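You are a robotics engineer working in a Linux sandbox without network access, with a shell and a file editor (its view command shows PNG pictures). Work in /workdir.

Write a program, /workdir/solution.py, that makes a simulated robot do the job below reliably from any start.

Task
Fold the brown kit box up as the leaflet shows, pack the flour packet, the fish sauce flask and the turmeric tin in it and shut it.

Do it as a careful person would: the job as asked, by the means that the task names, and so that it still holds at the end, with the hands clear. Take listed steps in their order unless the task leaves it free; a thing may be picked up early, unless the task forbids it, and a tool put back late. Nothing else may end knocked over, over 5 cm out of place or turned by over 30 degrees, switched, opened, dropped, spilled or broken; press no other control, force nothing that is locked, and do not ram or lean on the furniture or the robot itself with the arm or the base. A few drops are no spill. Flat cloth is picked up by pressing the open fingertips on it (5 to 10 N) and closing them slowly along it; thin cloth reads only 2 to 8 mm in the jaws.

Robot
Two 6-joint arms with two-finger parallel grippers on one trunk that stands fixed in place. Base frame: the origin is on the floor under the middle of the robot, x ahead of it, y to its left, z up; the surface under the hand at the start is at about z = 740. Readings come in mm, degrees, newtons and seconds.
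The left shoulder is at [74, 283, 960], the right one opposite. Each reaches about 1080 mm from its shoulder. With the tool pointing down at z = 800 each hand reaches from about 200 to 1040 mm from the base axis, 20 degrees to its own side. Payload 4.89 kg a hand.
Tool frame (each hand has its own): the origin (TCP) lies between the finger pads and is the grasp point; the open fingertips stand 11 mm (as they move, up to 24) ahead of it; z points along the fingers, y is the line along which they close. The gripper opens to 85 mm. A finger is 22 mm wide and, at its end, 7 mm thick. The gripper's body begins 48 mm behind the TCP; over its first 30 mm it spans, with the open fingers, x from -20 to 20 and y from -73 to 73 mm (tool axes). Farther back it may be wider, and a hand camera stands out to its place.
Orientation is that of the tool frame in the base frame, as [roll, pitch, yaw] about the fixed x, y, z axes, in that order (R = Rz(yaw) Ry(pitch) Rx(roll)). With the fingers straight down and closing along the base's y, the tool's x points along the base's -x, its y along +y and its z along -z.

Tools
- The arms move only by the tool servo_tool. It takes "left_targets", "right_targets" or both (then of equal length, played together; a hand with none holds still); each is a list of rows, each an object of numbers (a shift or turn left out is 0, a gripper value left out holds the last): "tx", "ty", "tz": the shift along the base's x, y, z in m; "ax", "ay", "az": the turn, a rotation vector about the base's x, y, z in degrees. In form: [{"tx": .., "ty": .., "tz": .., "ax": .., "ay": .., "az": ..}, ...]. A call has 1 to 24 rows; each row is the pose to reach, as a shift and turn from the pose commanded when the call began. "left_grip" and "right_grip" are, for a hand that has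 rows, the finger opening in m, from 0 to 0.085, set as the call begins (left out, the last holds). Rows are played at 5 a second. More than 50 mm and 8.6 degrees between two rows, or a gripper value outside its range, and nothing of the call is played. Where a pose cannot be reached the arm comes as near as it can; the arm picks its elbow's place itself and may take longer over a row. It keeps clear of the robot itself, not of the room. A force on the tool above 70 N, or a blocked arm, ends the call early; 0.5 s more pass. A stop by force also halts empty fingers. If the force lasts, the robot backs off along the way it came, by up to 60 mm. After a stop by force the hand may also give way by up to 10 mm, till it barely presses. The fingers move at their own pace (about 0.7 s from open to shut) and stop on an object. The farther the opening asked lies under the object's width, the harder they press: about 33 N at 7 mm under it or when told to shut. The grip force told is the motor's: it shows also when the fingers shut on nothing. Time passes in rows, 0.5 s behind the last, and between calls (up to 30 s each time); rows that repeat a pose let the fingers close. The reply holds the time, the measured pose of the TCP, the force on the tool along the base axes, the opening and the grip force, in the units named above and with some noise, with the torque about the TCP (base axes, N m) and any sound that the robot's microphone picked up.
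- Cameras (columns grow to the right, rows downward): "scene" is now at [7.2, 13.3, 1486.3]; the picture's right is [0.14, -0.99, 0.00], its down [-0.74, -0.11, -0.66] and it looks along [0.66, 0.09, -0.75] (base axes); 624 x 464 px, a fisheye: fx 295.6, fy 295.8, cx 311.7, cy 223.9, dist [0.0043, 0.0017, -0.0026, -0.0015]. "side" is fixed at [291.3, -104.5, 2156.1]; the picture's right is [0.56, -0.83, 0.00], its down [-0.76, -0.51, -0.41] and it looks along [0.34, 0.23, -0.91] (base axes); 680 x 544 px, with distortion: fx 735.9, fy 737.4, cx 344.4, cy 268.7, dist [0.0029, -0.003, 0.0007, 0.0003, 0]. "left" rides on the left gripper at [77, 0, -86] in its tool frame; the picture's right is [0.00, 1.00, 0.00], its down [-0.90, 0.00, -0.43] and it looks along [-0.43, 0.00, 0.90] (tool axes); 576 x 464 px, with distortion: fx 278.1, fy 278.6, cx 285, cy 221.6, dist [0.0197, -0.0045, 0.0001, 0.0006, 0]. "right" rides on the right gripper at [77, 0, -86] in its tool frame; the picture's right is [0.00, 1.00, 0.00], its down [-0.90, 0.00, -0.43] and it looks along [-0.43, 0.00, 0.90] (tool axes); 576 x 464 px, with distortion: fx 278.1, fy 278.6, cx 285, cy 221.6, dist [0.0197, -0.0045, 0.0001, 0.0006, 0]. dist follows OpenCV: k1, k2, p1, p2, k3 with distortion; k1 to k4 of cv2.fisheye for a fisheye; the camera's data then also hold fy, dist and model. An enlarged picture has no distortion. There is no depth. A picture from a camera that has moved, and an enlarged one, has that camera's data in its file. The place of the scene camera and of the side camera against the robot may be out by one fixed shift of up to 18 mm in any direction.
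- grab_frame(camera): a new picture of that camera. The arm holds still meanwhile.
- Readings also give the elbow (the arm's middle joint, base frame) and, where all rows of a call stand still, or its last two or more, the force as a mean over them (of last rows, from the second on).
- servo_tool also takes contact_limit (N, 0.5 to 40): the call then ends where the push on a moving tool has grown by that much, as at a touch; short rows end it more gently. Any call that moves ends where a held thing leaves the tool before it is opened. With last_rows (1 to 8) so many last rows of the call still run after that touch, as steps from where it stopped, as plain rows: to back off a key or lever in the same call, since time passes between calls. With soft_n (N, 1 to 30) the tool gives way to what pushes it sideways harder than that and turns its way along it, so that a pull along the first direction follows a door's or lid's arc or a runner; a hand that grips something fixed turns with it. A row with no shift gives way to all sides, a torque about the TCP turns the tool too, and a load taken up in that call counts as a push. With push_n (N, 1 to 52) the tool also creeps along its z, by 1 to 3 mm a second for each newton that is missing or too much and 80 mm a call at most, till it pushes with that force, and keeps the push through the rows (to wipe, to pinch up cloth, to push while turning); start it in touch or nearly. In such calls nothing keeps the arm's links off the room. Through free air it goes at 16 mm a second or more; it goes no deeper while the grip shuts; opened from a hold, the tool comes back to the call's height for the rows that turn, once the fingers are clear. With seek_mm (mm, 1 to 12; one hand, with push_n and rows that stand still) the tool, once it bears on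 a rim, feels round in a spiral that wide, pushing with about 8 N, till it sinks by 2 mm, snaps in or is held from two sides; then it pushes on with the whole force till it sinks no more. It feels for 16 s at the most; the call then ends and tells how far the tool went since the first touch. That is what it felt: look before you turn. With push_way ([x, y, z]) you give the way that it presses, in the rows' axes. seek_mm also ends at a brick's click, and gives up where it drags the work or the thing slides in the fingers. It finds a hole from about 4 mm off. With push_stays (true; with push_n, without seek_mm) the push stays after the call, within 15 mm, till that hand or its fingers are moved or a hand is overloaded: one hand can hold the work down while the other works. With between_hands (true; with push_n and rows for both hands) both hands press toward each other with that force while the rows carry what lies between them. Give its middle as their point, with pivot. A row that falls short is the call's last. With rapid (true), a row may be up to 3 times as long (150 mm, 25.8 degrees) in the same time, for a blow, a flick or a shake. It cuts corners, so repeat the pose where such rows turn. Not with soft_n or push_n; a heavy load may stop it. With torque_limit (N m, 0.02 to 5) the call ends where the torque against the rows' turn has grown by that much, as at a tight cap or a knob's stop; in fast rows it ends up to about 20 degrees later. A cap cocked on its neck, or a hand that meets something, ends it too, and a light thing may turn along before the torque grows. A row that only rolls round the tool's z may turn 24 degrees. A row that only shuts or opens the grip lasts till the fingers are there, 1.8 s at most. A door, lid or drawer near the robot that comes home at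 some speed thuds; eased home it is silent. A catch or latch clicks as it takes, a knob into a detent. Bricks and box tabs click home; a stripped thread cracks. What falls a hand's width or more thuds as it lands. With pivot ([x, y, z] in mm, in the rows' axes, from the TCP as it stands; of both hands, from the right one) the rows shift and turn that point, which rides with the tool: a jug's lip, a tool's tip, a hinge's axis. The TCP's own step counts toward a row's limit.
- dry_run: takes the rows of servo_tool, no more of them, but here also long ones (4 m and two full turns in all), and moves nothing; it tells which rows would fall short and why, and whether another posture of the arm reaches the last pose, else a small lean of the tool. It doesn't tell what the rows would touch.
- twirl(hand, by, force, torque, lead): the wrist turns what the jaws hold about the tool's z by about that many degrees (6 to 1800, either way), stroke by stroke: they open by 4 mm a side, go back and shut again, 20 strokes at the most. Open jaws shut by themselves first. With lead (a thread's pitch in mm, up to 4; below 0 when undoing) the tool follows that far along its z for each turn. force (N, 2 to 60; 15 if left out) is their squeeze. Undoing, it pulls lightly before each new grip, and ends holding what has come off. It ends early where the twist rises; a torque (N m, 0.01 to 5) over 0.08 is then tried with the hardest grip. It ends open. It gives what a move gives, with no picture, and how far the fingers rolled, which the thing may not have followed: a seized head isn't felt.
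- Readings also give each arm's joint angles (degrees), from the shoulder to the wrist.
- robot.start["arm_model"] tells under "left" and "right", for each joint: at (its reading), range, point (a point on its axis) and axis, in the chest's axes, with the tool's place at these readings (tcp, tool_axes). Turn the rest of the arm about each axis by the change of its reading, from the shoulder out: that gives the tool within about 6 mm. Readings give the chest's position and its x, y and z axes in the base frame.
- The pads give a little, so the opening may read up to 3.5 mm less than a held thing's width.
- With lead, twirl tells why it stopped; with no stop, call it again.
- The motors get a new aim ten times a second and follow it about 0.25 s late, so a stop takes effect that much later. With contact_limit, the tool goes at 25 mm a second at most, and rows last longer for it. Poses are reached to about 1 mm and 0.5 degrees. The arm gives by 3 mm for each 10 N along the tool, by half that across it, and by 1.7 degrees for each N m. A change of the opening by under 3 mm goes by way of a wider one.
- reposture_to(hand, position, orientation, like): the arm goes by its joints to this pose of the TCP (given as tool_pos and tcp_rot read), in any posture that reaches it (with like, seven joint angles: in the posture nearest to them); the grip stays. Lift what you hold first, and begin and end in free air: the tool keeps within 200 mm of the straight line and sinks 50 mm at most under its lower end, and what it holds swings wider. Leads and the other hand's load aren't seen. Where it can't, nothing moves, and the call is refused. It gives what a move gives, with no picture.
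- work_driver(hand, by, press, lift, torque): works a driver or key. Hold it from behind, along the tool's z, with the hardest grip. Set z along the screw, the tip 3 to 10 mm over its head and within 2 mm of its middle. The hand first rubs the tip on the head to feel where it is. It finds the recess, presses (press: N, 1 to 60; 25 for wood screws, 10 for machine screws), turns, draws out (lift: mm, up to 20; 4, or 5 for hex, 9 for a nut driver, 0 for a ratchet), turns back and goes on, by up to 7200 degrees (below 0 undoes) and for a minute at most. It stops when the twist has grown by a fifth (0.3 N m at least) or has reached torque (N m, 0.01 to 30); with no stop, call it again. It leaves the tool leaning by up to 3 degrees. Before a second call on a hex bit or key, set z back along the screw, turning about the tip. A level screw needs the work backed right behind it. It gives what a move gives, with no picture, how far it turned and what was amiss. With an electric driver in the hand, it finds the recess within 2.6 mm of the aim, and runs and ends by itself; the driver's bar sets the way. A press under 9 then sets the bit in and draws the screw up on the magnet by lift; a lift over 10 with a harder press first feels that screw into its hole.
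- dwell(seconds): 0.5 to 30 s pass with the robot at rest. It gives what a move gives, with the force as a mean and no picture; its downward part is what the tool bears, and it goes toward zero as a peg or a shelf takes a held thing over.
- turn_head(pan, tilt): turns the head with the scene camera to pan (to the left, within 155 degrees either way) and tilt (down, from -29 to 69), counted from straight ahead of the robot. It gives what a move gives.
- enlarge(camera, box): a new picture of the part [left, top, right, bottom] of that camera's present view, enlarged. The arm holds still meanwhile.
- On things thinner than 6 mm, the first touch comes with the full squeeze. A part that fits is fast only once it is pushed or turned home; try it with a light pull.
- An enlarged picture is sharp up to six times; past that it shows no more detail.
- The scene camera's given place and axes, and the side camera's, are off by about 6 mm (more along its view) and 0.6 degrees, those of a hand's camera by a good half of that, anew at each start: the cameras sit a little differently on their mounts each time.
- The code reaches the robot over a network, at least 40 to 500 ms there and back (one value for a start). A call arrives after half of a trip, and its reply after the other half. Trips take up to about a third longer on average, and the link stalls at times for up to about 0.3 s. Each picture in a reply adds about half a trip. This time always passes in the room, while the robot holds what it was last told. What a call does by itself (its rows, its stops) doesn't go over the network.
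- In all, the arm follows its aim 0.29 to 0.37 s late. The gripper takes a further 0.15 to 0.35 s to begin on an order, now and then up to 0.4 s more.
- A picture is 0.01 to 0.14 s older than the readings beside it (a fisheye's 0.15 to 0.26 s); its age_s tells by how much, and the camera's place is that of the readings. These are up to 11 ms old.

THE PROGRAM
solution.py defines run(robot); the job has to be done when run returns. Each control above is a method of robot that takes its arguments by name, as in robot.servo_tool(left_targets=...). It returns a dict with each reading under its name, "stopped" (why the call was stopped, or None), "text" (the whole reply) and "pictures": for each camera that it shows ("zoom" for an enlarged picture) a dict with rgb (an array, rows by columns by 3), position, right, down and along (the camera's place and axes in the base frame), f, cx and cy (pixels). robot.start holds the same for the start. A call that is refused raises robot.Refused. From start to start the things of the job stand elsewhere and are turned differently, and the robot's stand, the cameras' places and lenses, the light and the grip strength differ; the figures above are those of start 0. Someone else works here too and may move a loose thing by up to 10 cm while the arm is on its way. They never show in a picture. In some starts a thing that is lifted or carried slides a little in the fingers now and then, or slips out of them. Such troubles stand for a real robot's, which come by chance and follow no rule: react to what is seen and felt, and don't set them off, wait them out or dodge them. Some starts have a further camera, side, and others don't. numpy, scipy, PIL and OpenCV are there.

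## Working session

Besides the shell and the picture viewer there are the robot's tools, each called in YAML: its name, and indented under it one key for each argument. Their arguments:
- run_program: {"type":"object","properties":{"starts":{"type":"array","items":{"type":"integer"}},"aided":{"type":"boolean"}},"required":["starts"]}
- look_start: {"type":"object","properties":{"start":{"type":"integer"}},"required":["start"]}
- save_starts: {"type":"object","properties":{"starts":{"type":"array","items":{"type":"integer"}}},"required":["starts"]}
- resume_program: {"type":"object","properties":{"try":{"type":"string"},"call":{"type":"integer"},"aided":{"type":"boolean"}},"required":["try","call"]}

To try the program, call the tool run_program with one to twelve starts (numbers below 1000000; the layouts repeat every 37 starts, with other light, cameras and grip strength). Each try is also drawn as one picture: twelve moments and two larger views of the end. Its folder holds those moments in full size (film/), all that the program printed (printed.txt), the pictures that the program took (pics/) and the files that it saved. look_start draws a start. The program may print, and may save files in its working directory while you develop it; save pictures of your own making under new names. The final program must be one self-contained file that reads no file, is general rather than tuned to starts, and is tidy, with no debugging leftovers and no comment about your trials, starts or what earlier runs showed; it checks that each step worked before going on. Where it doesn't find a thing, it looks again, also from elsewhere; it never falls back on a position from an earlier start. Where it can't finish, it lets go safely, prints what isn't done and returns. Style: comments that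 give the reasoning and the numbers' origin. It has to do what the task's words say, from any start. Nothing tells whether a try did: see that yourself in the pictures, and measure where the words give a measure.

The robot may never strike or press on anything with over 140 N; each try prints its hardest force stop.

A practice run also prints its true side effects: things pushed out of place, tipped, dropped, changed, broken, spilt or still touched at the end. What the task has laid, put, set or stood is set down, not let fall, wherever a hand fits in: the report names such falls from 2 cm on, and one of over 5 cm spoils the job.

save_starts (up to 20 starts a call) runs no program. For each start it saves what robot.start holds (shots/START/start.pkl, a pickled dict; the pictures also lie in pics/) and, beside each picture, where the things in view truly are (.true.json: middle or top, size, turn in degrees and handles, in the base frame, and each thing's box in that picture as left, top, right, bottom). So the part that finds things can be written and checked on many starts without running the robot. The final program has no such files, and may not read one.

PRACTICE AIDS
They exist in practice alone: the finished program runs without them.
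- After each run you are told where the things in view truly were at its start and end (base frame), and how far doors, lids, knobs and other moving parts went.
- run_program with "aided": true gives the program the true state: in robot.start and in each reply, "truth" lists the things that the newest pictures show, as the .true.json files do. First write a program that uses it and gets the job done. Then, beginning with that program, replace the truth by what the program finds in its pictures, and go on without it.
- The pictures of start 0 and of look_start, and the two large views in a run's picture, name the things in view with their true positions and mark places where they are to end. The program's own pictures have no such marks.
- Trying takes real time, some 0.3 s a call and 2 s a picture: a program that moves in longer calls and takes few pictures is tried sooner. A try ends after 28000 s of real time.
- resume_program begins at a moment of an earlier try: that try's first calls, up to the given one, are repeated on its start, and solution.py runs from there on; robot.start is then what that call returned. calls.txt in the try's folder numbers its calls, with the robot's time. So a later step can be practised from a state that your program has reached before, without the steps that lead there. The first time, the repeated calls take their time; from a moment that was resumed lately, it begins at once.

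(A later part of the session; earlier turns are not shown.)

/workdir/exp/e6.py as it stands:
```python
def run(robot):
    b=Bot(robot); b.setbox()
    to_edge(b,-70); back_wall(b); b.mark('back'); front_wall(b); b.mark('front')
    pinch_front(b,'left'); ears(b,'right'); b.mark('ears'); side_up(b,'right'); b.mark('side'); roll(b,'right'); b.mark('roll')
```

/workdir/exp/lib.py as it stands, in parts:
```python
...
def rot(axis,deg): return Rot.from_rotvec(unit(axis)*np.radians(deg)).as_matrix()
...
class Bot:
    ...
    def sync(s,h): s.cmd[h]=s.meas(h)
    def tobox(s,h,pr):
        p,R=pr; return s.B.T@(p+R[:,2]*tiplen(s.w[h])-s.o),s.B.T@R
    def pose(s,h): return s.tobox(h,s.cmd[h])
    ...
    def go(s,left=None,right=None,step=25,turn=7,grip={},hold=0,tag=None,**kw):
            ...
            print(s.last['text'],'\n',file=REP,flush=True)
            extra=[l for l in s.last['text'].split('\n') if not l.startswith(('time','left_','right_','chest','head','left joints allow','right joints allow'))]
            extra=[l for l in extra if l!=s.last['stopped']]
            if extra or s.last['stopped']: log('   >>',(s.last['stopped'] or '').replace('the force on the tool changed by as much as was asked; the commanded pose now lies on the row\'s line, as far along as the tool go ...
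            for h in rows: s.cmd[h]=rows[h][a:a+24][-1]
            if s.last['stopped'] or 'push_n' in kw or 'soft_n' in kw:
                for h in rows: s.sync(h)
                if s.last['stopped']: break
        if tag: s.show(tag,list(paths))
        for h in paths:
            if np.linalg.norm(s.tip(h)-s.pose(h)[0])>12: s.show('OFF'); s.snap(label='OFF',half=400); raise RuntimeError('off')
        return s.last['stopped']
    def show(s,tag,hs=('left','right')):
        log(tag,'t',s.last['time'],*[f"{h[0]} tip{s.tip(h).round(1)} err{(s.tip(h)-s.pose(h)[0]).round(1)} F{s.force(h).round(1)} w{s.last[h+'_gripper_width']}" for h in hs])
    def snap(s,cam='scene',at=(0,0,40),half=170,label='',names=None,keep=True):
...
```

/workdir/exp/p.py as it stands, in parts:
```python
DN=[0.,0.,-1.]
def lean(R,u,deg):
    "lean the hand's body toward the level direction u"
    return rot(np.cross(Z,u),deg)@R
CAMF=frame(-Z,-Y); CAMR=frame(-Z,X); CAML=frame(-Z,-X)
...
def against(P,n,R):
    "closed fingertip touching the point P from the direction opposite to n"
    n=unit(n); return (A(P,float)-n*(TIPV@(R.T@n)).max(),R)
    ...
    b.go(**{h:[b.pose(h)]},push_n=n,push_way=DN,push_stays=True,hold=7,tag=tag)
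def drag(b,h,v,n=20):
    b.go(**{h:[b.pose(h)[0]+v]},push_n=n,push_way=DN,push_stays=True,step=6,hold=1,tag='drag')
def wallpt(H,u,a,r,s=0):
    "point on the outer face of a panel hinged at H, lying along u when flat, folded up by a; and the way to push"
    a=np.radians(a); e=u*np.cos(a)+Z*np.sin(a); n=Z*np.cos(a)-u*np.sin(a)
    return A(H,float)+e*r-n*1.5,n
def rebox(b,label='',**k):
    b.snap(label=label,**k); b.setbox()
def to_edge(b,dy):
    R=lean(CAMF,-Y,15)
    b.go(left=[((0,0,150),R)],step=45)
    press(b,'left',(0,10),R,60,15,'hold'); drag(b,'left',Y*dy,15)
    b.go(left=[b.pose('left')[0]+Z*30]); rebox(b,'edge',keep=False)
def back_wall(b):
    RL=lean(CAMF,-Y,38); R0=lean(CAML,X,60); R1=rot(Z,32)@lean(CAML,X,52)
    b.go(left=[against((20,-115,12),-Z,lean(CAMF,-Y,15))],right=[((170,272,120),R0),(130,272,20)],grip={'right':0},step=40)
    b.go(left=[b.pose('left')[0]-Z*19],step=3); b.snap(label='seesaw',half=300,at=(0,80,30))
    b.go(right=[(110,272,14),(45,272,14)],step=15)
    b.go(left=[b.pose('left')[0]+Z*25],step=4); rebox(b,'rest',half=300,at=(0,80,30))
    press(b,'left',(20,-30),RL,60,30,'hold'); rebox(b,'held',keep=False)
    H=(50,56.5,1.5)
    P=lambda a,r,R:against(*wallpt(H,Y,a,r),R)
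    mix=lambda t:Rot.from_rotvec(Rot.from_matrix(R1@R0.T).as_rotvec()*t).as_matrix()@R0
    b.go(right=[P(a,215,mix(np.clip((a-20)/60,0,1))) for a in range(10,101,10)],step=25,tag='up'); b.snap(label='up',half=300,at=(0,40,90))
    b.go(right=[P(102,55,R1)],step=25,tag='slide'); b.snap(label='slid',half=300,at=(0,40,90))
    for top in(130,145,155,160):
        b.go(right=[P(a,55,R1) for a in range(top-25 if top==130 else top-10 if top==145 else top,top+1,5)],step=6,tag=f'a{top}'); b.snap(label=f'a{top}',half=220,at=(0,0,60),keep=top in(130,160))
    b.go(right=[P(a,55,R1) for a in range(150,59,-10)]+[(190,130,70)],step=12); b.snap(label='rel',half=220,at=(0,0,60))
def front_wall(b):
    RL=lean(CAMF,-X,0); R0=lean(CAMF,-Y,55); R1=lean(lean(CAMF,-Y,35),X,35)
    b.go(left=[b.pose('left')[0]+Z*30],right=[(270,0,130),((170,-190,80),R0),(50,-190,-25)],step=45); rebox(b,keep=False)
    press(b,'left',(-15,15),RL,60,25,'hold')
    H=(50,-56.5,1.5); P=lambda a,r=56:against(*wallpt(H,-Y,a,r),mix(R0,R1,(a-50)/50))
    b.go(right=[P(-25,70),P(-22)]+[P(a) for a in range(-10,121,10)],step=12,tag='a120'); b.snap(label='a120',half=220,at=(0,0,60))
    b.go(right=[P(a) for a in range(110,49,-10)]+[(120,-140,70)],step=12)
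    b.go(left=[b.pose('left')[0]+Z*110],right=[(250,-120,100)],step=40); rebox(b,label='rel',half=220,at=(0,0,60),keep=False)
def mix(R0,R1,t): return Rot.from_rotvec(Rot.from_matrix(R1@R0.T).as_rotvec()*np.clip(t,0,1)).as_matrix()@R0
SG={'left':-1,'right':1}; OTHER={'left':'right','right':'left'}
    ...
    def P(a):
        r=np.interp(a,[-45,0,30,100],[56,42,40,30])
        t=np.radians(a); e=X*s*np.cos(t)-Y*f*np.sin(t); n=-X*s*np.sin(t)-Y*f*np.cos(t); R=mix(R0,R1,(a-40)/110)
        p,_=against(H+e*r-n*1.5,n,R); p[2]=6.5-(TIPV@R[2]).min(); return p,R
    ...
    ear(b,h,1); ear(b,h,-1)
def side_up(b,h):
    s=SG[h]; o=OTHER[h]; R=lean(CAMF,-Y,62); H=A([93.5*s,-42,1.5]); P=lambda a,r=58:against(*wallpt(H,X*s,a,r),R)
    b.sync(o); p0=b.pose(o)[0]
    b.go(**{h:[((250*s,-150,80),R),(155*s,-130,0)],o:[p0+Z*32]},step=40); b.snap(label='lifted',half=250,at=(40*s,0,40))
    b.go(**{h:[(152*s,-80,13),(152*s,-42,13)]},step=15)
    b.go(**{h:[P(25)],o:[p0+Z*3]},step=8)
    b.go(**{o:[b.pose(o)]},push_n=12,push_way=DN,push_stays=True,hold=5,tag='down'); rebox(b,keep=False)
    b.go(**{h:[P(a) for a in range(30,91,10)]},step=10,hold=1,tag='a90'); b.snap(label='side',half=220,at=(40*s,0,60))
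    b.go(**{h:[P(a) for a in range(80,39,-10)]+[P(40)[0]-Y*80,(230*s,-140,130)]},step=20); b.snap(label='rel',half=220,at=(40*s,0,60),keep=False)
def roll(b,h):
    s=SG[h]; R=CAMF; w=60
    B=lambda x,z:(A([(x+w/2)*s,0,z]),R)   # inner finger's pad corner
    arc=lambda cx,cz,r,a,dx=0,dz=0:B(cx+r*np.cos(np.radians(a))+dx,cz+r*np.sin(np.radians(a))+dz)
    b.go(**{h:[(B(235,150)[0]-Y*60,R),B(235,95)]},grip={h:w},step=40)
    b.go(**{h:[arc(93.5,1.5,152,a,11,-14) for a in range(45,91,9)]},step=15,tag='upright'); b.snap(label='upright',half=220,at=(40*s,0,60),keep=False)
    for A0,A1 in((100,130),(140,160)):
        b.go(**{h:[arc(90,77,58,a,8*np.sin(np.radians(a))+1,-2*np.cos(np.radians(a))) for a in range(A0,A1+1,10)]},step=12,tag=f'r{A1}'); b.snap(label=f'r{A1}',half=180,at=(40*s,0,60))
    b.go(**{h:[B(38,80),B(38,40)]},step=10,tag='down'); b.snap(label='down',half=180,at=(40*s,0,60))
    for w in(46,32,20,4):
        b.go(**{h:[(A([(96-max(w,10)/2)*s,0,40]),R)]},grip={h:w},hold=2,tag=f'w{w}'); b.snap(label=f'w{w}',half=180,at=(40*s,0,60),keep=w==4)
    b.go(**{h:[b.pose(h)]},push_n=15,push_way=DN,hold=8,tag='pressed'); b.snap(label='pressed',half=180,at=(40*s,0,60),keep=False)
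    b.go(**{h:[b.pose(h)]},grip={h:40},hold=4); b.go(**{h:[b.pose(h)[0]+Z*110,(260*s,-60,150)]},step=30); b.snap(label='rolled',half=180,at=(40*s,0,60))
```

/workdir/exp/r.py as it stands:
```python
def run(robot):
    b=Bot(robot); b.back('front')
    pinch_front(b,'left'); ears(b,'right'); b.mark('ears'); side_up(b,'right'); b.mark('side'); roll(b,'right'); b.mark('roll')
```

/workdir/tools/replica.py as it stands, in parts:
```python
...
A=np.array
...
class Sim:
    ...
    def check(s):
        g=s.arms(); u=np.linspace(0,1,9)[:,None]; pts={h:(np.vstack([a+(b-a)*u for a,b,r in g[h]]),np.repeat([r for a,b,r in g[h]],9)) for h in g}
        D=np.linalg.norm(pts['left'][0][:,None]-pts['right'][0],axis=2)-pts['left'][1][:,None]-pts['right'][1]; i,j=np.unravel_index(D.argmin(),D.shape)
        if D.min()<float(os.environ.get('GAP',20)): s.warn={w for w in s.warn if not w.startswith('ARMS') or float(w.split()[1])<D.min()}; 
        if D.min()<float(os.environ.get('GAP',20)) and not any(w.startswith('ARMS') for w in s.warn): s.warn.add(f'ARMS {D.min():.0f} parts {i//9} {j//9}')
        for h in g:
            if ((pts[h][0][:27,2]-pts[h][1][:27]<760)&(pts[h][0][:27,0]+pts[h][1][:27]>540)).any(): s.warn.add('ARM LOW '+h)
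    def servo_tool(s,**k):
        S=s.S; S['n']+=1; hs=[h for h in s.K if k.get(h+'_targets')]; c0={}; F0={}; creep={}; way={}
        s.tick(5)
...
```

run_program:
  starts: [0]
  aided: true

```text
start 0: the program crashed; ended at 44 s after 29 calls; force stops 0; side effects: kit is still touched; kit back is still touched; kit lid is still touched; picture: runs/014_start0/film.png
truly, at the start (base frame, mm): brown kit box middle [691.0, 68.0, 741.0], turned -90.0 degrees; flour packet middle [664.0, 453.0, 748.0], turned -146.0 degrees; brown kit box inside top [695.0, 68.0, 743.0], turned -90.0 degrees; fish sauce flask middle [724.0, -288.0, 748.0], turned -164.0 degrees; turmeric tin middle [838.0, -215.0, 748.0], turned -55.0 degrees; brown kit box left inner wall middle [692.0, 277.0, 741.0], turned to 0.0 degrees (shut 90.0, open 0.0); brown kit box right front ear middle [599.0, -47.0, 741.0], turned to -0.0 degrees (shut 90.0, open 0.0); brown kit box left wall top middle [692.0, 238.0, 741.0], turned to 0.0 degrees (shut 90.0, open 0.0); brown kit box right inner wall middle [690.0, -141.0, 741.0], turned to 0.0 degrees (shut 90.0, open 0.0); brown kit box left front ear middle [600.0, 184.0, 741.0], turned to -0.0 degrees (shut 90.0, open 0.0); brown kit box right wall top middle [691.0, -102.0, 741.0], turned to 0.0 degrees (shut 90.0, open 0.0); brown kit box left outer wall middle [691.0, 198.0, 741.0], turned to -0.0 degrees (shut 90.0, open 0.0); brown kit box right outer wall middle [691.0, -62.0, 741.0], turned to -0.0 degrees (shut 90.0, open 0.0); brown kit box front wall middle [598.0, 69.0, 741.0], turned to -0.0 degrees (shut 90.0, open 0.0); brown kit box left back ear middle [783.0, 183.0, 741.0], turned to 0.0 degrees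 (shut 90.0, open 0.0); brown kit box right back ear middle [782.0, -47.0, 741.0], turned to 0.0 degrees (shut 90.0, open 0.0)
truly, at the end (base frame, mm): brown kit box middle [622.0, 69.0, 741.0], turned -89.0 degrees; flour packet middle [664.0, 453.0, 748.0], turned -146.0 degrees; brown kit box inside top [626.0, 69.0, 743.0], turned -89.0 degrees; fish sauce flask middle [724.0, -288.0, 748.0], turned -164.0 degrees; turmeric tin middle [838.0, -215.0, 748.0], turned -55.0 degrees; brown kit box right back ear middle [657.0, -44.0, 769.0], turned to -19.8 degrees (shut 90.0, open 0.0); brown kit box front wall middle [529.0, 67.0, 742.0], turned to 1.2 degrees (shut 90.0, open 0.0); brown kit box back wall middle [648.0, 70.0, 763.0], turned to 144.3 degrees (shut 90.0, open 0.0); brown kit box lid middle [589.0, 69.0, 831.0], turned to -22.0 degrees (shut 90.0, open 0.0); brown kit box right lid wing middle [591.0, -41.0, 830.0], turned to 0.9 degrees (shut 90.0, open 0.0); brown kit box right outer wall middle [624.0, -61.0, 742.0], turned to 0.0 degrees (shut 90.0, open 0.0); brown kit box right front ear middle [532.0, -48.0, 742.0], turned to 0.0 degrees (shut 90.0, open 0.0); brown kit box right wall top middle [625.0, -101.0, 742.0], turned to -0.0 degrees (shut 90.0, open 0.0); brown kit box left lid wing middle [588.0, 178.0, 830.0], turned to 0.2 degrees (shut 90.0, open 0.0); brown kit box left front ear middle [528.0, 183.0, 742.0], turned to 0.0 degrees (shut 90.0, open 0.0); brown kit box tuck flap middle [542.0, 68.0, 905.0], turned to 0.5 degrees (shut 90.0, open 0.0)
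truly, parts that move: brown kit box left inner wall turns from 90 (shut) to 0 (open) degrees: 0 at the start, 0 to 0 on the way, 0 at the end; brown kit box right front ear turns from 90 (shut) to 0 (open) degrees: -0 at the start, -0 to -0 on the way, 0 at the end; brown kit box left wall top turns from 90 (shut) to 0 (open) degrees: 0 at the start, 0 to 0 on the way, -0 at the end; brown kit box right inner wall turns from 90 (shut) to 0 (open) degrees: 0 at the start, 0 to 0 on the way, 0 at the end; brown kit box left front ear turns from 90 (shut) to 0 (open) degrees: -0 at the start, -0 to -0 on the way, 0 at the end; brown kit box right wall top turns from 90 (shut) to 0 (open) degrees: 0 at the start, 0 to 0 on the way, -0 at the end; brown kit box left outer wall turns from 90 (shut) to 0 (open) degrees: -0 at the start, -0.2 to -0 on the way, 0 at the end; brown kit box right outer wall turns from 90 (shut) to 0 (open) degrees: -0 at the start, -0 to 0.1 on the way, 0 at the end
Traceback (most recent call last):
  File "solution.py", line 214, in run
    to_edge(b,-70); back_wall(b); b.mark('back'); front_wall(b); b.mark('front')
                    ~~~~~~~~~^^^
  File "solution.py", line 155, in back_wall
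    b.go(right=[P(a,55,R1) for a in range(top-25 if top==130 else top-10 if top==145 else top,top+1,5)],step=6,tag=f'a{top}'); b.snap(label=f'a{top}',half=220,at=(0,0,60),keep=top in(130,160))
    ~~~~^^^^^^^^^^^^^^^^^^^^^^^^^^^^^^^^^^^^^^^^^^^^^^^^^^^^^^^^^^^^^^^^^^^^^^^^^^^^^^^^^^^^^^^^^^^^^^^^^^^^^^^^^^^^^^^^^^^^^
  File "solution.py", line 83, in go
    if np.linalg.norm(s.tip(h)-s.pose(h)[0])>12: s.show('OFF'); s.snap(label='OFF',half=400); raise RuntimeError('off')
                                                                                              ^^^^^^^^^^^^^^^^^^^^^^^^^
RuntimeError: off
```

```bash
cd /workdir && ./last
```

```text
/workdir/runs/014_start0
   >> stopped in row 6 (left hand): touch 
hold t 8.6 l tip[0.4 9.9 4.6] err[0. 0. 0.] F[-2.  -4.  14.6] w62.5
drag t 11.9 l tip[  0.3 -57.7   0.9] err[0. 0. 0.] F[-0.6  4.9 12.3] w63.6
   >> stopped in row 2 (left hand): the held thing left the tool; the commanded pose is now the measured one 
  snap 0 edge {} box ([624.0, 68.0, 741.0], -90.0, 0)
  snap 0 seesaw {'bwall': -0.7, 'fwall': -3.8} box ([623.0, 68.0, 751.0], -90.0, 6)
  snap 1 rest {'fwall': -1.2} box ([622.0, 69.0, 751.0], -89.0, 7)
   >> stopped in row 5 (left hand): touch 
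hold t 30.6 l tip[ 21.1 -28.4   8.4] err[0. 0. 0.] F[-1.5  0.  30.1] w61.8
  snap 2 held {'bwall': 7.4, 'fwall': 1.3, 'lid': 5.3} box ([622.0, 69.0, 741.0], -89.0, 0)
up t 35.3 r tip[ 51.1  27.8 215.5] err[1.1 0.3 0.8] F[-0.2  0.7  0.2] w0.2
  snap 2 up {'bwall': 93.9, 'fwall': 1.3, 'lid': 8.1, 'tflap': 2.6} box ([622.0, 69.0, 741.0], -89.0, 0)
slide t 37.7 r tip[51.6 54.  59.1] err[1.6 1.  2.1] F[-0.6  1.8  1.6] w0.2
  snap 3 slid {'bwall': 100.9, 'fwall': 1.3, 'lid': 0.9, 'rlwing': 0.9} box ([622.0, 69.0, 741.0], -89.0, 0)
a130 t 39.9 r tip[51.5 29.1 49.1] err[1.5 2.1 0.6] F[-0.2  3.9 -0.1] w0.2
  snap 4 a130 {'bwall': 126.7, 'fwall': 1.3, 'lid': 0.9, 'rlwing': 0.9} box ([622.0, 69.0, 741.0], -89.0, 0)
a145 t 41.5 r tip[51.8 21.4 43.3] err[1.8 5.  3.2] F[-0.4 10.7  5.4] w0.2
  snap 5 a145 {'bwall': 136.4, 'fwall': 1.3, 'lid': -8.3, 'rbear': -3.0, 'rlwing': 0.9} box ([622.0, 69.0, 741.0], -89.0, 0)
a155 t 42.9 r tip[52.  18.  40.1] err[2.  7.5 7.2] F[ 0.  13.7 14.3] w0.2
  snap 5 a155 {'bwall': 141.4, 'fwall': 1.3, 'lid': -16.9, 'rbear': -12.2, 'rlwing': 0.9} box ([622.0, 69.0, 741.0], -89.0, 0)
a160 t 44.0 r tip[52.  16.4 38. ] err[2.  8.4 9. ] F[ 1.  13.  18.8] w0.2
OFF t 44.0 l tip[ 21.  -29.    8.4] err[-0.  -0.5  0. ] F[-2.3 -1.9 28.3] w62.4 r tip[52.  16.4 38. ] err[2.  8.4 9. ] F[ 1.  13.  18.8] w0.2
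  snap 5 OFF {'bwall': 144.1, 'fwall': 1.2, 'lid': -21.8, 'rbear': -19.3, 'rlwing': 0.9} box ([622.0, 69.0, 741.0], -89.0, 0)
```

```bash
cd /workdir
python3 - <<'E'
s=open('exp/lib.py').read()
s=s.replace("        if tag: s.show(tag,list(paths))\n","        if 'left the tool' in (s.last['stopped'] or ''): return s.go(**{h:[s.tobox(h,rows[h][-1])] for h in rows},step=step,turn=turn,tag=tag,**kw)\n        if tag: s.show(tag,list(paths))\n")
s=s.replace(">12: s.show('OFF')",">20: s.show('OFF')")
open('exp/lib.py','w').write(s)
s=open('exp/p.py').read()
a=s.index("    for top in(130,145,155,160):"); e=s.index("def front_wall")
s=s[:a]+'''    b.go(right=[P(a,55,R1) for a in range(105,141,5)],step=8,tag='top'); b.snap(label='top',half=220,at=(0,0,60))
    b.go(right=[P(a,55,R1) for a in range(130,59,-10)]+[(190,130,70)],step=12); b.snap(label='rel',half=220,at=(0,0,60),keep=False)
'''+s[e:]
s=s.replace("RL=lean(CAMF,-Y,38)","RL=lean(CAMF,-Y,30)")
s=s.replace("b.snap(label='up',half=300,at=(0,40,90))","").replace("b.snap(label='slid',half=300,at=(0,40,90))","")
open('exp/p.py','w').write(s)
E
./mk exp/p.py exp/e6.py | tail -1
```

```text
mock ok 56 calls 140 s
```

run_program:
  starts: [0]
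  aided: true

```text
start 0: the program crashed; ended at 52 s after 27 calls; force stops 0; side effects: none; picture: runs/015_start0/film.png
truly, at the start (base frame, mm): brown kit box middle [691.0, 68.0, 741.0], turned -90.0 degrees; flour packet middle [664.0, 453.0, 748.0], turned -146.0 degrees; brown kit box inside top [695.0, 68.0, 743.0], turned -90.0 degrees; fish sauce flask middle [724.0, -288.0, 748.0], turned -164.0 degrees; turmeric tin middle [838.0, -215.0, 748.0], turned -55.0 degrees; brown kit box left inner wall middle [692.0, 277.0, 741.0], turned to 0.0 degrees (shut 90.0, open 0.0); brown kit box right front ear middle [599.0, -47.0, 741.0], turned to -0.0 degrees (shut 90.0, open 0.0); brown kit box left wall top middle [692.0, 238.0, 741.0], turned to 0.0 degrees (shut 90.0, open 0.0); brown kit box right inner wall middle [690.0, -141.0, 741.0], turned to 0.0 degrees (shut 90.0, open 0.0); brown kit box left front ear middle [600.0, 184.0, 741.0], turned to -0.0 degrees (shut 90.0, open 0.0); brown kit box right wall top middle [691.0, -102.0, 741.0], turned to 0.0 degrees (shut 90.0, open 0.0); brown kit box left outer wall middle [691.0, 198.0, 741.0], turned to -0.0 degrees (shut 90.0, open 0.0); brown kit box right outer wall middle [691.0, -62.0, 741.0], turned to -0.0 degrees (shut 90.0, open 0.0); brown kit box front wall middle [598.0, 69.0, 741.0], turned to -0.0 degrees (shut 90.0, open 0.0); brown kit box left back ear middle [783.0, 183.0, 741.0], turned to 0.0 degrees (shut 90.0, open 0.0); brown kit box right back ear middle [782.0, -47.0, 741.0], turned to 0.0 degrees (shut 90.0, open 0.0)
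truly, at the end (base frame, mm): brown kit box middle [621.0, 69.0, 741.0], turned -88.0 degrees; flour packet middle [664.0, 453.0, 748.0], turned -146.0 degrees; brown kit box inside top [625.0, 70.0, 743.0], turned -88.0 degrees; fish sauce flask middle [724.0, -288.0, 748.0], turned -164.0 degrees; turmeric tin middle [838.0, -215.0, 748.0], turned -55.0 degrees; brown kit box front wall middle [529.0, 67.0, 742.0], turned to 1.2 degrees (shut 90.0, open 0.0); brown kit box right front ear middle [533.0, -48.0, 742.0], turned to 0.0 degrees (shut 90.0, open 0.0); brown kit box back wall middle [696.0, 71.0, 774.0], turned to 60.8 degrees (shut 90.0, open 0.0); brown kit box right outer wall middle [625.0, -61.0, 742.0], turned to 0.0 degrees (shut 90.0, open 0.0); brown kit box right back ear middle [698.0, -44.0, 772.0], turned to 0.0 degrees (shut 90.0, open 0.0); brown kit box left front ear middle [526.0, 182.0, 742.0], turned to 0.0 degrees (shut 90.0, open 0.0); brown kit box right wall top middle [626.0, -100.0, 742.0], turned to -0.1 degrees (shut 90.0, open 0.0); brown kit box left outer wall middle [618.0, 199.0, 742.0], turned to 0.0 degrees (shut 90.0, open 0.0); brown kit box lid middle [740.0, 73.0, 853.0], turned to -0.0 degrees (shut 90.0, open 0.0); brown kit box left back ear middle [692.0, 187.0, 772.0], turned to 0.1 degrees (shut 90.0, open 0.0); brown kit box right lid wing middle [742.0, -36.0, 853.0], turned to 1.4 degrees (shut 90.0, open 0.0)
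truly, parts that move: brown kit box left inner wall turns from 90 (shut) to 0 (open) degrees: 0 at the start, 0 to 0 on the way, 0 at the end; brown kit box right front ear turns from 90 (shut) to 0 (open) degrees: -0 at the start, -0 to 0.1 on the way, 0 at the end; brown kit box left wall top turns from 90 (shut) to 0 (open) degrees: 0 at the start, 0 to 0 on the way, -0 at the end; brown kit box right inner wall turns from 90 (shut) to 0 (open) degrees: 0 at the start, 0 to 0 on the way, -0 at the end; brown kit box left front ear turns from 90 (shut) to 0 (open) degrees: -0 at the start, -0 to -0 on the way, 0 at the end; brown kit box right wall top turns from 90 (shut) to 0 (open) degrees: 0 at the start, -0.1 to 0 on the way, -0.1 at the end; brown kit box left outer wall turns from 90 (shut) to 0 (open) degrees: -0 at the start, -0.3 to -0 on the way, 0 at the end; brown kit box right outer wall turns from 90 (shut) to 0 (open) degrees: -0 at the start, -0 to 0.1 on the way, 0 at the end
Traceback (most recent call last):
  File "solution.py", line 214, in run
    to_edge(b,-70); back_wall(b); b.mark('back'); front_wall(b); b.mark('front')
                                                  ~~~~~~~~~~^^^
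  File "solution.py", line 159, in front_wall
    b.go(left=[b.pose('left')[0]+Z*30],right=[(270,0,130),((170,-190,80),R0),(50,-190,-25)],step=45); rebox(b,keep=False)
    ~~~~^^^^^^^^^^^^^^^^^^^^^^^^^^^^^^^^^^^^^^^^^^^^^^^^^^^^^^^^^^^^^^^^^^^^^^^^^^^^^^^^^^^^^^^^^^^^
  File "solution.py", line 81, in go
    if 'left the tool' in (s.last['stopped'] or ''): return s.go(**{h:[s.tobox(h,rows[h][-1])] for h in rows},step=step,turn=turn,tag=tag,**kw)
                                                            ~~~~^^^^^^^^^^^^^^^^^^^^^^^^^^^^^^^^^^^^^^^^^^^^^^^^^^^^^^^^^^^^^^^^^^^^^^^^^^^^^^^
  File "solution.py", line 84, in go
    if np.linalg.norm(s.tip(h)-s.pose(h)[0])>20: s.show('OFF'); s.snap(label='OFF',half=400); raise RuntimeError('off')
                                                                                              ^^^^^^^^^^^^^^^^^^^^^^^^^
RuntimeError: off
```

```bash
cd /workdir && ./last
```

```text
/workdir/runs/015_start0
   >> stopped in row 6 (left hand): touch 
hold t 8.4 l tip[ 0.3 10.2  4.6] err[0. 0. 0.] F[-2.3 -1.3 14.1] w62.5
drag t 11.8 l tip[  0.3 -57.9   1.1] err[0. 0. 0.] F[-0.2  4.6 12.7] w63.6
   >> stopped in row 2 (left hand): the held thing left the tool; the commanded pose is now the measured one 
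  snap 0 edge {} box ([623.0, 67.0, 741.0], -89.0, 0)
  snap 0 seesaw {'bwall': -0.7, 'fwall': -3.8} box ([622.0, 68.0, 753.0], -89.0, 8)
  snap 1 rest {'fwall': -1.2} box ([621.0, 69.0, 751.0], -88.0, 7)
   >> stopped in row 5 (left hand): touch 
hold t 31.2 l tip[ 20.8 -28.4   7.2] err[0. 0. 0.] F[-1.4 -1.1 30.7] w62.1
  snap 2 held {'bwall': 7.9, 'fwall': 1.3, 'lid': 5.6} box ([621.0, 69.0, 741.0], -88.0, 0)
up t 36.8 r tip[ 49.9  26.2 213.1] err[-0.1 -1.4 -1.6] F[0.1 0.9 0.8] w0.1
slide t 39.0 r tip[51.8 53.  55.8] err[ 1.8  0.  -1.1] F[0.5 2.6 2.2] w0.1
top t 41.4 r tip[51.4 22.5 45.9] err[1.4 2.8 2.6] F[-0.2 10.2  3. ] w0.1
  snap 2 top {'bwall': 133.2, 'fwall': 1.2, 'lid': -11.7} box ([621.0, 69.0, 741.0], -88.0, 0)
  snap 3 rel {'bwall': 60.9, 'fwall': 1.2, 'rlwing': 1.4} box ([621.0, 69.0, 741.0], -88.0, 0)
===== back t 46.6
   >> stopped in row 5 (left hand): the held thing left the tool; the commanded pose is now the measured one 
   >>  ["right hand out of reach, approached as far as the arm can: row 16 (row 16: the arm would meet the robot's body; short by 8.0 mm and 3.0 degrees)"]
OFF t 52.3 l tip[ 20.  -28.6  35. ] err[-0.7 -0.2 -2.3] F[-0.2 -0.6  0.5] w59.4 r tip[  63.2 -169.5  -14.9] err[13.2 20.5 10.1] F[-0.1  0.1 -0.4] w0.1
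  snap 3 OFF {'bwall': 60.8, 'fwall': 1.2, 'rlwing': 1.4} box ([621.0, 69.0, 741.0], -88.0, 0)
```

```bash
cd /workdir && tail -22 L/replies.txt | cut -c1-400; grep -h "joint angles" runs/012*/replies.txt | grep right | sort -t'[' -k2 -n | tail -2; cat L/calls.txt | cut -c1-100 | tail -12
```

```text
left_tcp_rot: [179.9, 30.8, -178.0]
left_force: [-0.6, 0.2, 0.5]
left_moment: [0.0, 0.0, 0.0]
left_gripper_width: 59.4
left_grasp_force: 0.2
left_joint angles: [29.2, 37.2, 0.0, 114.4, 178.5, 105.4, 27.5]
left_elbow: [281.8, 287.6, 1299.0]
right_tool_pos: [436.0, -0.8, 741.5]
right_tcp_rot: [174.0, 47.0, 174.1]
right_force: [0.1, 0.1, -0.4]
right_moment: [0.0, -0.01, 0.0]
right_gripper_width: 0.1
right_grasp_force: 23.7
right_joint angles: [47.3, 49.6, 0.0, 125.4, 212.5, 121.3, 39.6]
right_elbow: [275.7, -174.9, 1234.9]
right hand out of reach, approached as far as the arm can: row 16 (row 16: the arm would meet the robot's body; short by 8.0 mm and 3.0 degrees)
left joints allow a turn about the tool's z of: [200.0, -140.0]
right joints allow a turn about the tool's z of: [130.0, -210.0]
chest position: [0.0, -0.1, 960.0]
chest axes: [[1.0, 0.0, 0.0], [0.0, 1.0, 0.0], [0.0, 0.0, 1.0]]
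head pan, tilt: [8.1, 48.5] 

right_joint angles: [49.6, 32.7, 0.0, 120.5, 186.0, 122.5, 40.0]
right_joint angles: [49.6, 32.7, 0.0, 120.5, 186.0, 122.5, 40.0]
16 28.8 s servo_tool
17 31.2 s servo_tool
18 31.3 s enlarge
19 36.8 s servo_tool
20 39.0 s servo_tool
21 41.4 s servo_tool
22 41.5 s enlarge
23 46.6 s servo_tool
24 46.7 s enlarge
25 48.3 s servo_tool
26 52.3 s servo_tool
27 52.4 s enlarge
```

View /workdir/L/film.png

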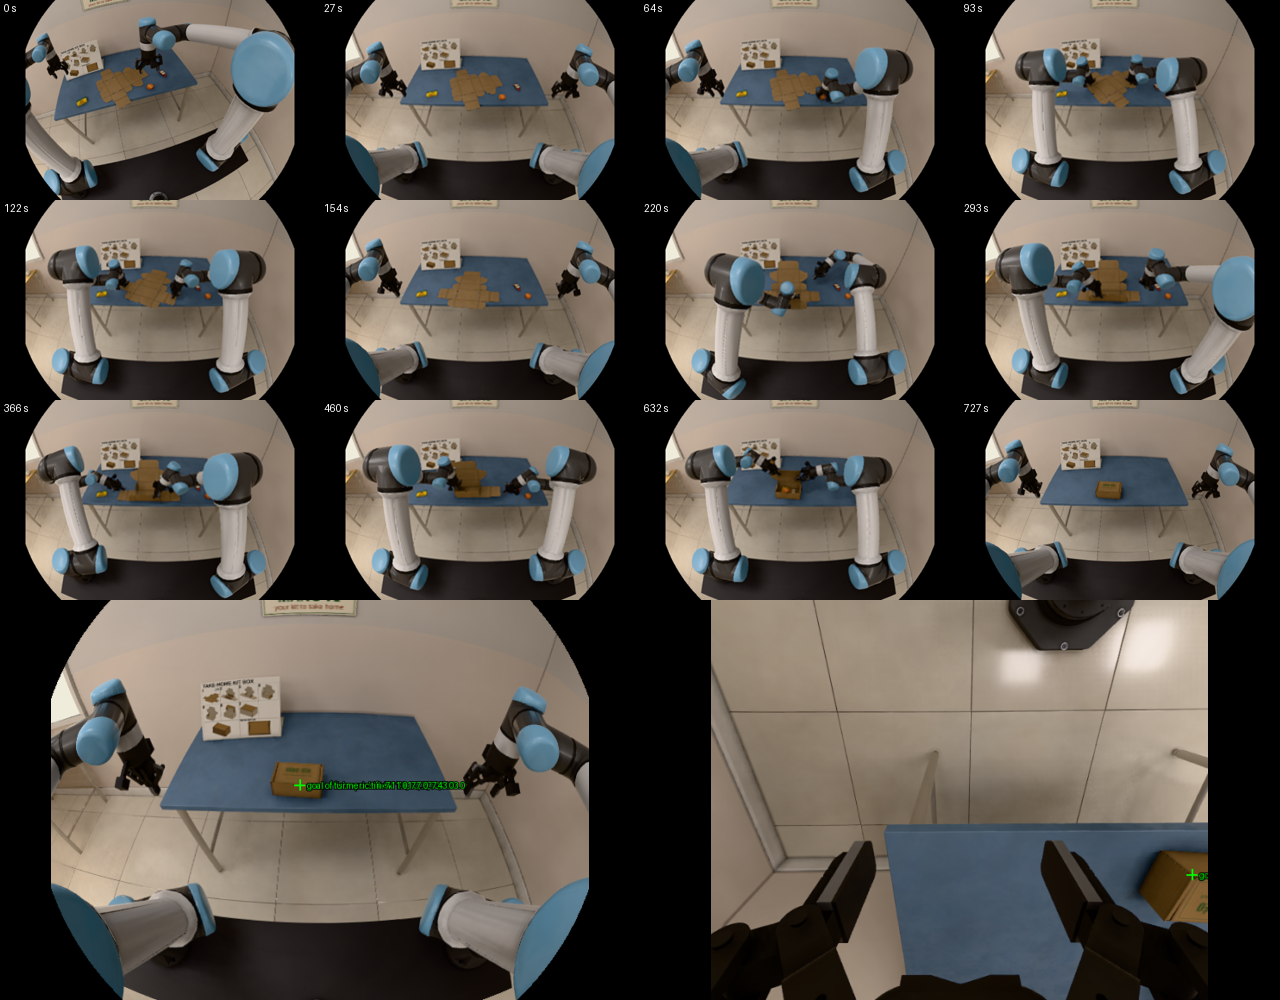

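```bash
cd /workdir
python3 - <<'E'
s=open('tools/replica.py').read()
s=s.replace("        for h in g:\n            if ((pts","        for h in g:\n            P,r=pts[h][0][:36],pts[h][1][:36]; c=(np.hypot(np.maximum(P[:,0]-float(os.environ.get('SLAB',180)),0),np.maximum(P[:,2]-797,0))-r).min()\n            if c<15: s.warn={w for w in s.warn if not w.startswith('SLAB')}|{f'SLAB {h} {c:.0f}'}\n            if ((pts")
open('tools/replica.py','w').write(s)
s=open('exp/p.py').read()
s=s.replace("R0=lean(CAMF,-Y,55); R1=lean(lean(CAMF,-Y,35),X,35)","R0=lean(CAMF,-Y,36); R1=lean(lean(CAMF,-Y,30),X,30)")
s=s.replace("b.go(left=[b.pose('left')[0]+Z*30],right=[(270,0,130),((170,-190,80),R0),(50,-190,-25)],step=45); rebox(b,keep=False)","lift(b,'left',30); b.go(right=[(270,0,130),((170,-165,80),R0),(50,-160,20)],step=45); rebox(b,keep=False)")
s=s.replace("b.go(right=[P(-25,70),P(-22)]+[P(a) for a in range(-10,121,10)]","b.go(right=[P(-22,100),P(-25,66)]+[P(a,np.interp(a,[0,60],[62,56])) for a in range(-10,121,10)]")
s=s.replace("b.go(left=[b.pose('left')[0]+Z*110],right=[(250,-120,100)],step=40)","lift(b,'left',110); b.go(right=[(250,-120,100)],step=40)")
s=s.replace("def drag(","def lift(b,h,dz):\n    b.sync(h); b.go(**{h:[b.pose(h)[0]+Z*dz]},step=30); b.sync(h)\ndef drag(")
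s=s.replace("b.go(left=[b.pose('left')[0]+Z*30]); rebox(b,'edge'","lift(b,'left',30); rebox(b,'edge'")
a=s.index("def side_up"); e=s.index("    for A0,A1 in")
s=s[:a]+'''def side_up(b,h):
    s=SG[h]; o=OTHER[h]; R0=lean(CAMF,X*s,38); H=A([93.5*s,-10,1.5])
    P=lambda a,r=136:against(*wallpt(H,X*s,a,r),mix(R0,CAMF,(a-50)/45))
    b.sync(o); p0,Ro=b.pose(o); T=rot(Y,-7*s)@rot(X,15); C=A([-90*s,-56,0])
    b.go(**{h:[((290*s,-10,100),R0),(275*s,-10,12)],o:[(C+T@(p0-C)+Z*22,T@Ro)]},step=30); b.snap(label='lifted',half=280,at=(60*s,0,40))
    b.go(**{h:[(228*s,-10,12)]},step=15)
    b.go(**{h:[P(15)],o:[(p0+Z*3,Ro)]},step=8)
    b.go(**{o:[b.pose(o)]},push_n=12,push_way=DN,push_stays=True,hold=5,tag='down'); rebox(b,keep=False)
    b.go(**{h:[P(a) for a in range(20,91,10)]},step=20,hold=1,tag='a90'); b.snap(label='side',half=220,at=(40*s,0,60))
def roll(b,h):
    s=SG[h]; R=CAMF; w=60
    B=lambda x,z:(A([(x+w/2)*s,0,z]),R)   # inner finger's pad corner
    arc=lambda cx,cz,r,a,dx=0,dz=0:B(cx+r*np.cos(np.radians(a))+dx,cz+r*np.sin(np.radians(a))+dz)
    b.go(**{h:[B(108,134)]},grip={h:w},hold=3)
'''+s[e:]
open('exp/p.py','w').write(s)
E
./rep exp/p.py exp/e6.py | sed -n '/^top/,$p' | cut -c1-260
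```

```text
top t 34.2 r tip[50.1 20.8 44.2] err[0.1 1.  0.9] F[-0.4  7.7 11.2] w-0.4
  snap 2 top {'bwall': 138.0, 'lbear': -3.0, 'lid': -25.9, 'rbear': -3.0} box ([620.3, 73.0, 741.5], -87.1, 0.1)
   >>  ['  ~ Lbbox/lid:2 Rback/back_wall:13 Rfoll/right_lid_wing:1 Rcam/tuck:1 Rcam/lid:6']
  snap 3 rel {'bwall': 72.3, 'lid': -11.6} box ([620.8, 72.9, 741.4], -87.2, 0.0)
===== back t 39.0
   >>  ['ARMS 3 parts 2 7']
  snap 3  {'bwall': 72.3, 'lid': -11.5} box ([620.8, 72.9, 741.6], -87.2, 0.1)
   >> touch 
hold t 49.8 l tip[-15.   15.    2.7] err[0. 0. 0.] F[-0.   0.3 27.9] w60.0
   >>  ['  ~ Rfoll/front_wall:24 Rback/front_wall:5']
a120 t 55.2 r tip[ 50.  -35.7  54.5] err[-0.  -0.2  0.4] F[-0.7 -4.1 -1. ] w-0.1
  snap 3 a120 {'bwall': 72.4, 'fwall': 116.3, 'lid': -11.5} box ([623.6, 73.4, 741.5], -86.0, 0.1)
  snap 4 rel {'bwall': 72.3, 'fwall': 63.1, 'lid': -11.5} box ([623.5, 73.3, 741.6], -86.0, 0.1)
===== front t 61.6
   >>  ['  ~ Lpad/front_wall:40']
pinch t 69.8 l tip[-40.2 -57.8  45.2] err[0. 0. 0.] F[-1.7  1.6 11.9] w2.7
  snap 4 pinched {'bwall': 72.3, 'fwall': 89.8, 'lid': -11.6} box ([622.5, 73.3, 741.5], -86.1, 0.1)
   >>  ['  ~ Rback/right_back_ear:2']
swept t 81.0 r tip[62.9 39.8 15.1] err[ 0.1 -0.2  0.2] F[ 0.7 -1.5  1.6] w-0.2
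  snap 4 swept {'bwall': 64.1, 'fwall': 89.9, 'lid': -11.7, 'rbear': 150.7} box ([622.4, 73.7, 741.5], -85.7, 0.0)
   >>  ['  ~ Rback/right_back_ear:2']
  snap 5 rel {'bwall': 72.5, 'fwall': 89.9, 'lid': -11.5, 'rbear': 83.5} box ([622.0, 73.4, 741.4], -86.0, 0.0)
   >>  ['  ~ Rback/right_front_ear:3']
swept t 92.6 r tip[ 62.9 -39.7  15. ] err[0.1 0.2 0.1] F[ 1.3  2.1 -0.6] w-0.1
  snap 5 swept {'bwall': 72.4, 'fwall': 90.1, 'lid': -11.6, 'rbear': 83.5, 'rfear': 165.3} box ([621.6, 73.2, 741.5], -86.1, 0.1)
   >>  ['  ~ Rback/right_front_ear:2 Rfoll/right_back_ear:5']
  snap 6 rel {'bwall': 72.5, 'fwall': 89.9, 'lid': -11.5, 'rbear': 83.5, 'rfear': 91.9} box ([621.9, 73.3, 741.5], -86.0, 0.1)
===== ears t 95.8
  snap 6 lifted {'bwall': 71.1, 'fwall': 66.7, 'liwall': 1.4, 'lowall': 1.8, 'lwtop': 1.5, 'lid': -11.7, 'rbear': 83.5, 'rfear': 91.9} box ([621.3, 75.0, 762.8], -85.6, 9.8)
   >>  ['  ~ Rback/right_inner_wall:3 Rfoll/right_inner_wall:4']
   >>  ['  ~ Rback/right_inner_wall:3 Rfoll/right_inner_wall:3']
   >>  ['  ~ Rback/right_inner_wall:1']
down t 104.4 l tip[-39.8 -57.1  39.8] err[0. 0. 0.] F[ 2.   0.4 11. ] w2.6
  snap 7  {'bwall': 72.4, 'fwall': 90.0, 'lid': -11.6, 'rbear': 83.5, 'rfear': 91.9, 'riwall': 4.5, 'rowall': 16.4, 'rwtop': 4.8} box ([622.0, 73.6, 741.6], -85.9, 0.1)
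   >>  ['  ~ Rback/right_inner_wall:2']
a90 t 108.2 r tip[101.9 -10.  137.5] err[ 0.1 -0.   0. ] F[0. 0. 0.] w-0.1
  snap 7 side {'bwall': 72.7, 'fwall': 90.0, 'lid': -11.5, 'rbear': 88.2, 'rfear': 91.9, 'riwall': 3.2, 'rowall': 86.5, 'rwtop': 3.5} box ([622.2, 73.8, 741.5], -85.8, 0.1)
===== side t 108.2
   >>  ['  ~ Rback/right_inner_wall:2']
   >>  ['  ~ Rback/right_inner_wall:2']
r130 t 111.4 r tip[ 90.   -0.  122.9] err[ 0.1 -0.   0.1] F[1.7 0.8 1.2] w59.7
  snap 8 r130 {'bwall': 73.1, 'fwall': 90.0, 'lid': -11.5, 'rbear': 92.8, 'rfear': 92.3, 'riwall': 8.4, 'rowall': 90.5, 'rwtop': 31.6} box ([622.3, 73.9, 741.5], -85.8, 0.1)
   >>  ['  ~ Rback/right_inner_wall:1']
r160 t 112.6 r tip[69.3 -0.1 98.9] err[ 0.1 -0.1  0.2] F[ 0.6 -1.9  2. ] w59.9
  snap 9 r160 {'bwall': 73.8, 'fwall': 90.0, 'lid': -11.5, 'rbear': 97.7, 'rfear': 92.0, 'riwall': 8.2, 'rowall': 90.4, 'rwtop': 60.2} box ([622.0, 73.9, 741.5], -85.9, 0.1)
down t 114.4 r tip[67.9 -0.1 40.2] err[-0.1 -0.1  0.2] F[-0.7 -1.9  2.5] w60.2
  snap 10 down {'bwall': 74.0, 'fwall': 90.0, 'lid': -11.5, 'rbear': 88.7, 'rfear': 91.9, 'riwall': 75.1, 'rowall': 88.1, 'rwtop': 53.9} box ([621.8, 73.7, 741.4], -86.0, 0.0)
w46 t 115.6 r tip[72.9  0.1 39.9] err[-0.1  0.1 -0.1] F[-0.   0.6 -1.7] w46.7
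  snap 11 w46 {'bwall': 74.2, 'fwall': 90.0, 'lid': -11.5, 'rbear': 88.9, 'rfear': 91.9, 'riwall': 87.1, 'rowall': 88.6, 'rwtop': 49.6} box ([621.9, 73.8, 741.6], -85.9, 0.1)
w32 t 116.8 r tip[79.8  0.  39.9] err[-0.2  0.  -0.1] F[-1.2  0.9 -0.5] w32.9
  snap 11 w32 {'bwall': 74.2, 'fwall': 90.0, 'lid': -11.5, 'rbear': 88.8, 'rfear': 91.9, 'riwall': 100.1, 'rowall': 88.9, 'rwtop': 48.3} box ([621.9, 73.6, 741.6], -86.0, 0.1)
w20 t 118.0 r tip[85.5 -0.  39.9] err[-0.5 -0.  -0.1] F[-4.   0.1 -0.4] w21.1
  snap 11 w20 {'bwall': 74.3, 'fwall': 90.0, 'lid': -11.5, 'rbear': 89.1, 'rfear': 89.4, 'riwall': 112.3, 'rowall': 89.4, 'rwtop': 49.5} box ([622.0, 73.3, 741.6], -86.1, 0.1)
w4 t 119.2 r tip[90.9  0.  40. ] err[-0.1  0.  -0. ] F[14.   4.3  4.8] w7.7
  snap 11 w4 {'bwall': 79.8, 'fwall': 90.1, 'lid': -11.3, 'rbear': 91.6, 'rfear': 90.2, 'riwall': 124.4, 'rowall': 90.4, 'rwtop': 54.7} box ([621.8, 73.3, 741.6], -86.0, 0.1)
pressed t 121.6 r tip[91.  -0.2 36.9] err[0. 0. 0.] F[ 0.2 -4.  14.9] w8.4
  snap 12 pressed {'bwall': 82.5, 'fwall': 89.9, 'lid': -11.4, 'rbear': 89.9, 'rfear': 89.7, 'riwall': 115.6, 'rowall': 90.3, 'rwtop': 64.2} box ([621.6, 73.0, 741.4], -86.1, 0.1)
  snap 12 rolled {'bwall': 72.4, 'fwall': 90.1, 'lid': -11.6, 'rbear': 83.5, 'rfear': 91.9, 'riwall': 70.7, 'rowall': 47.9, 'rwtop': 36.0} box ([621.9, 73.2, 741.5], -85.9, 0.1)
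===== roll t 125.8
```

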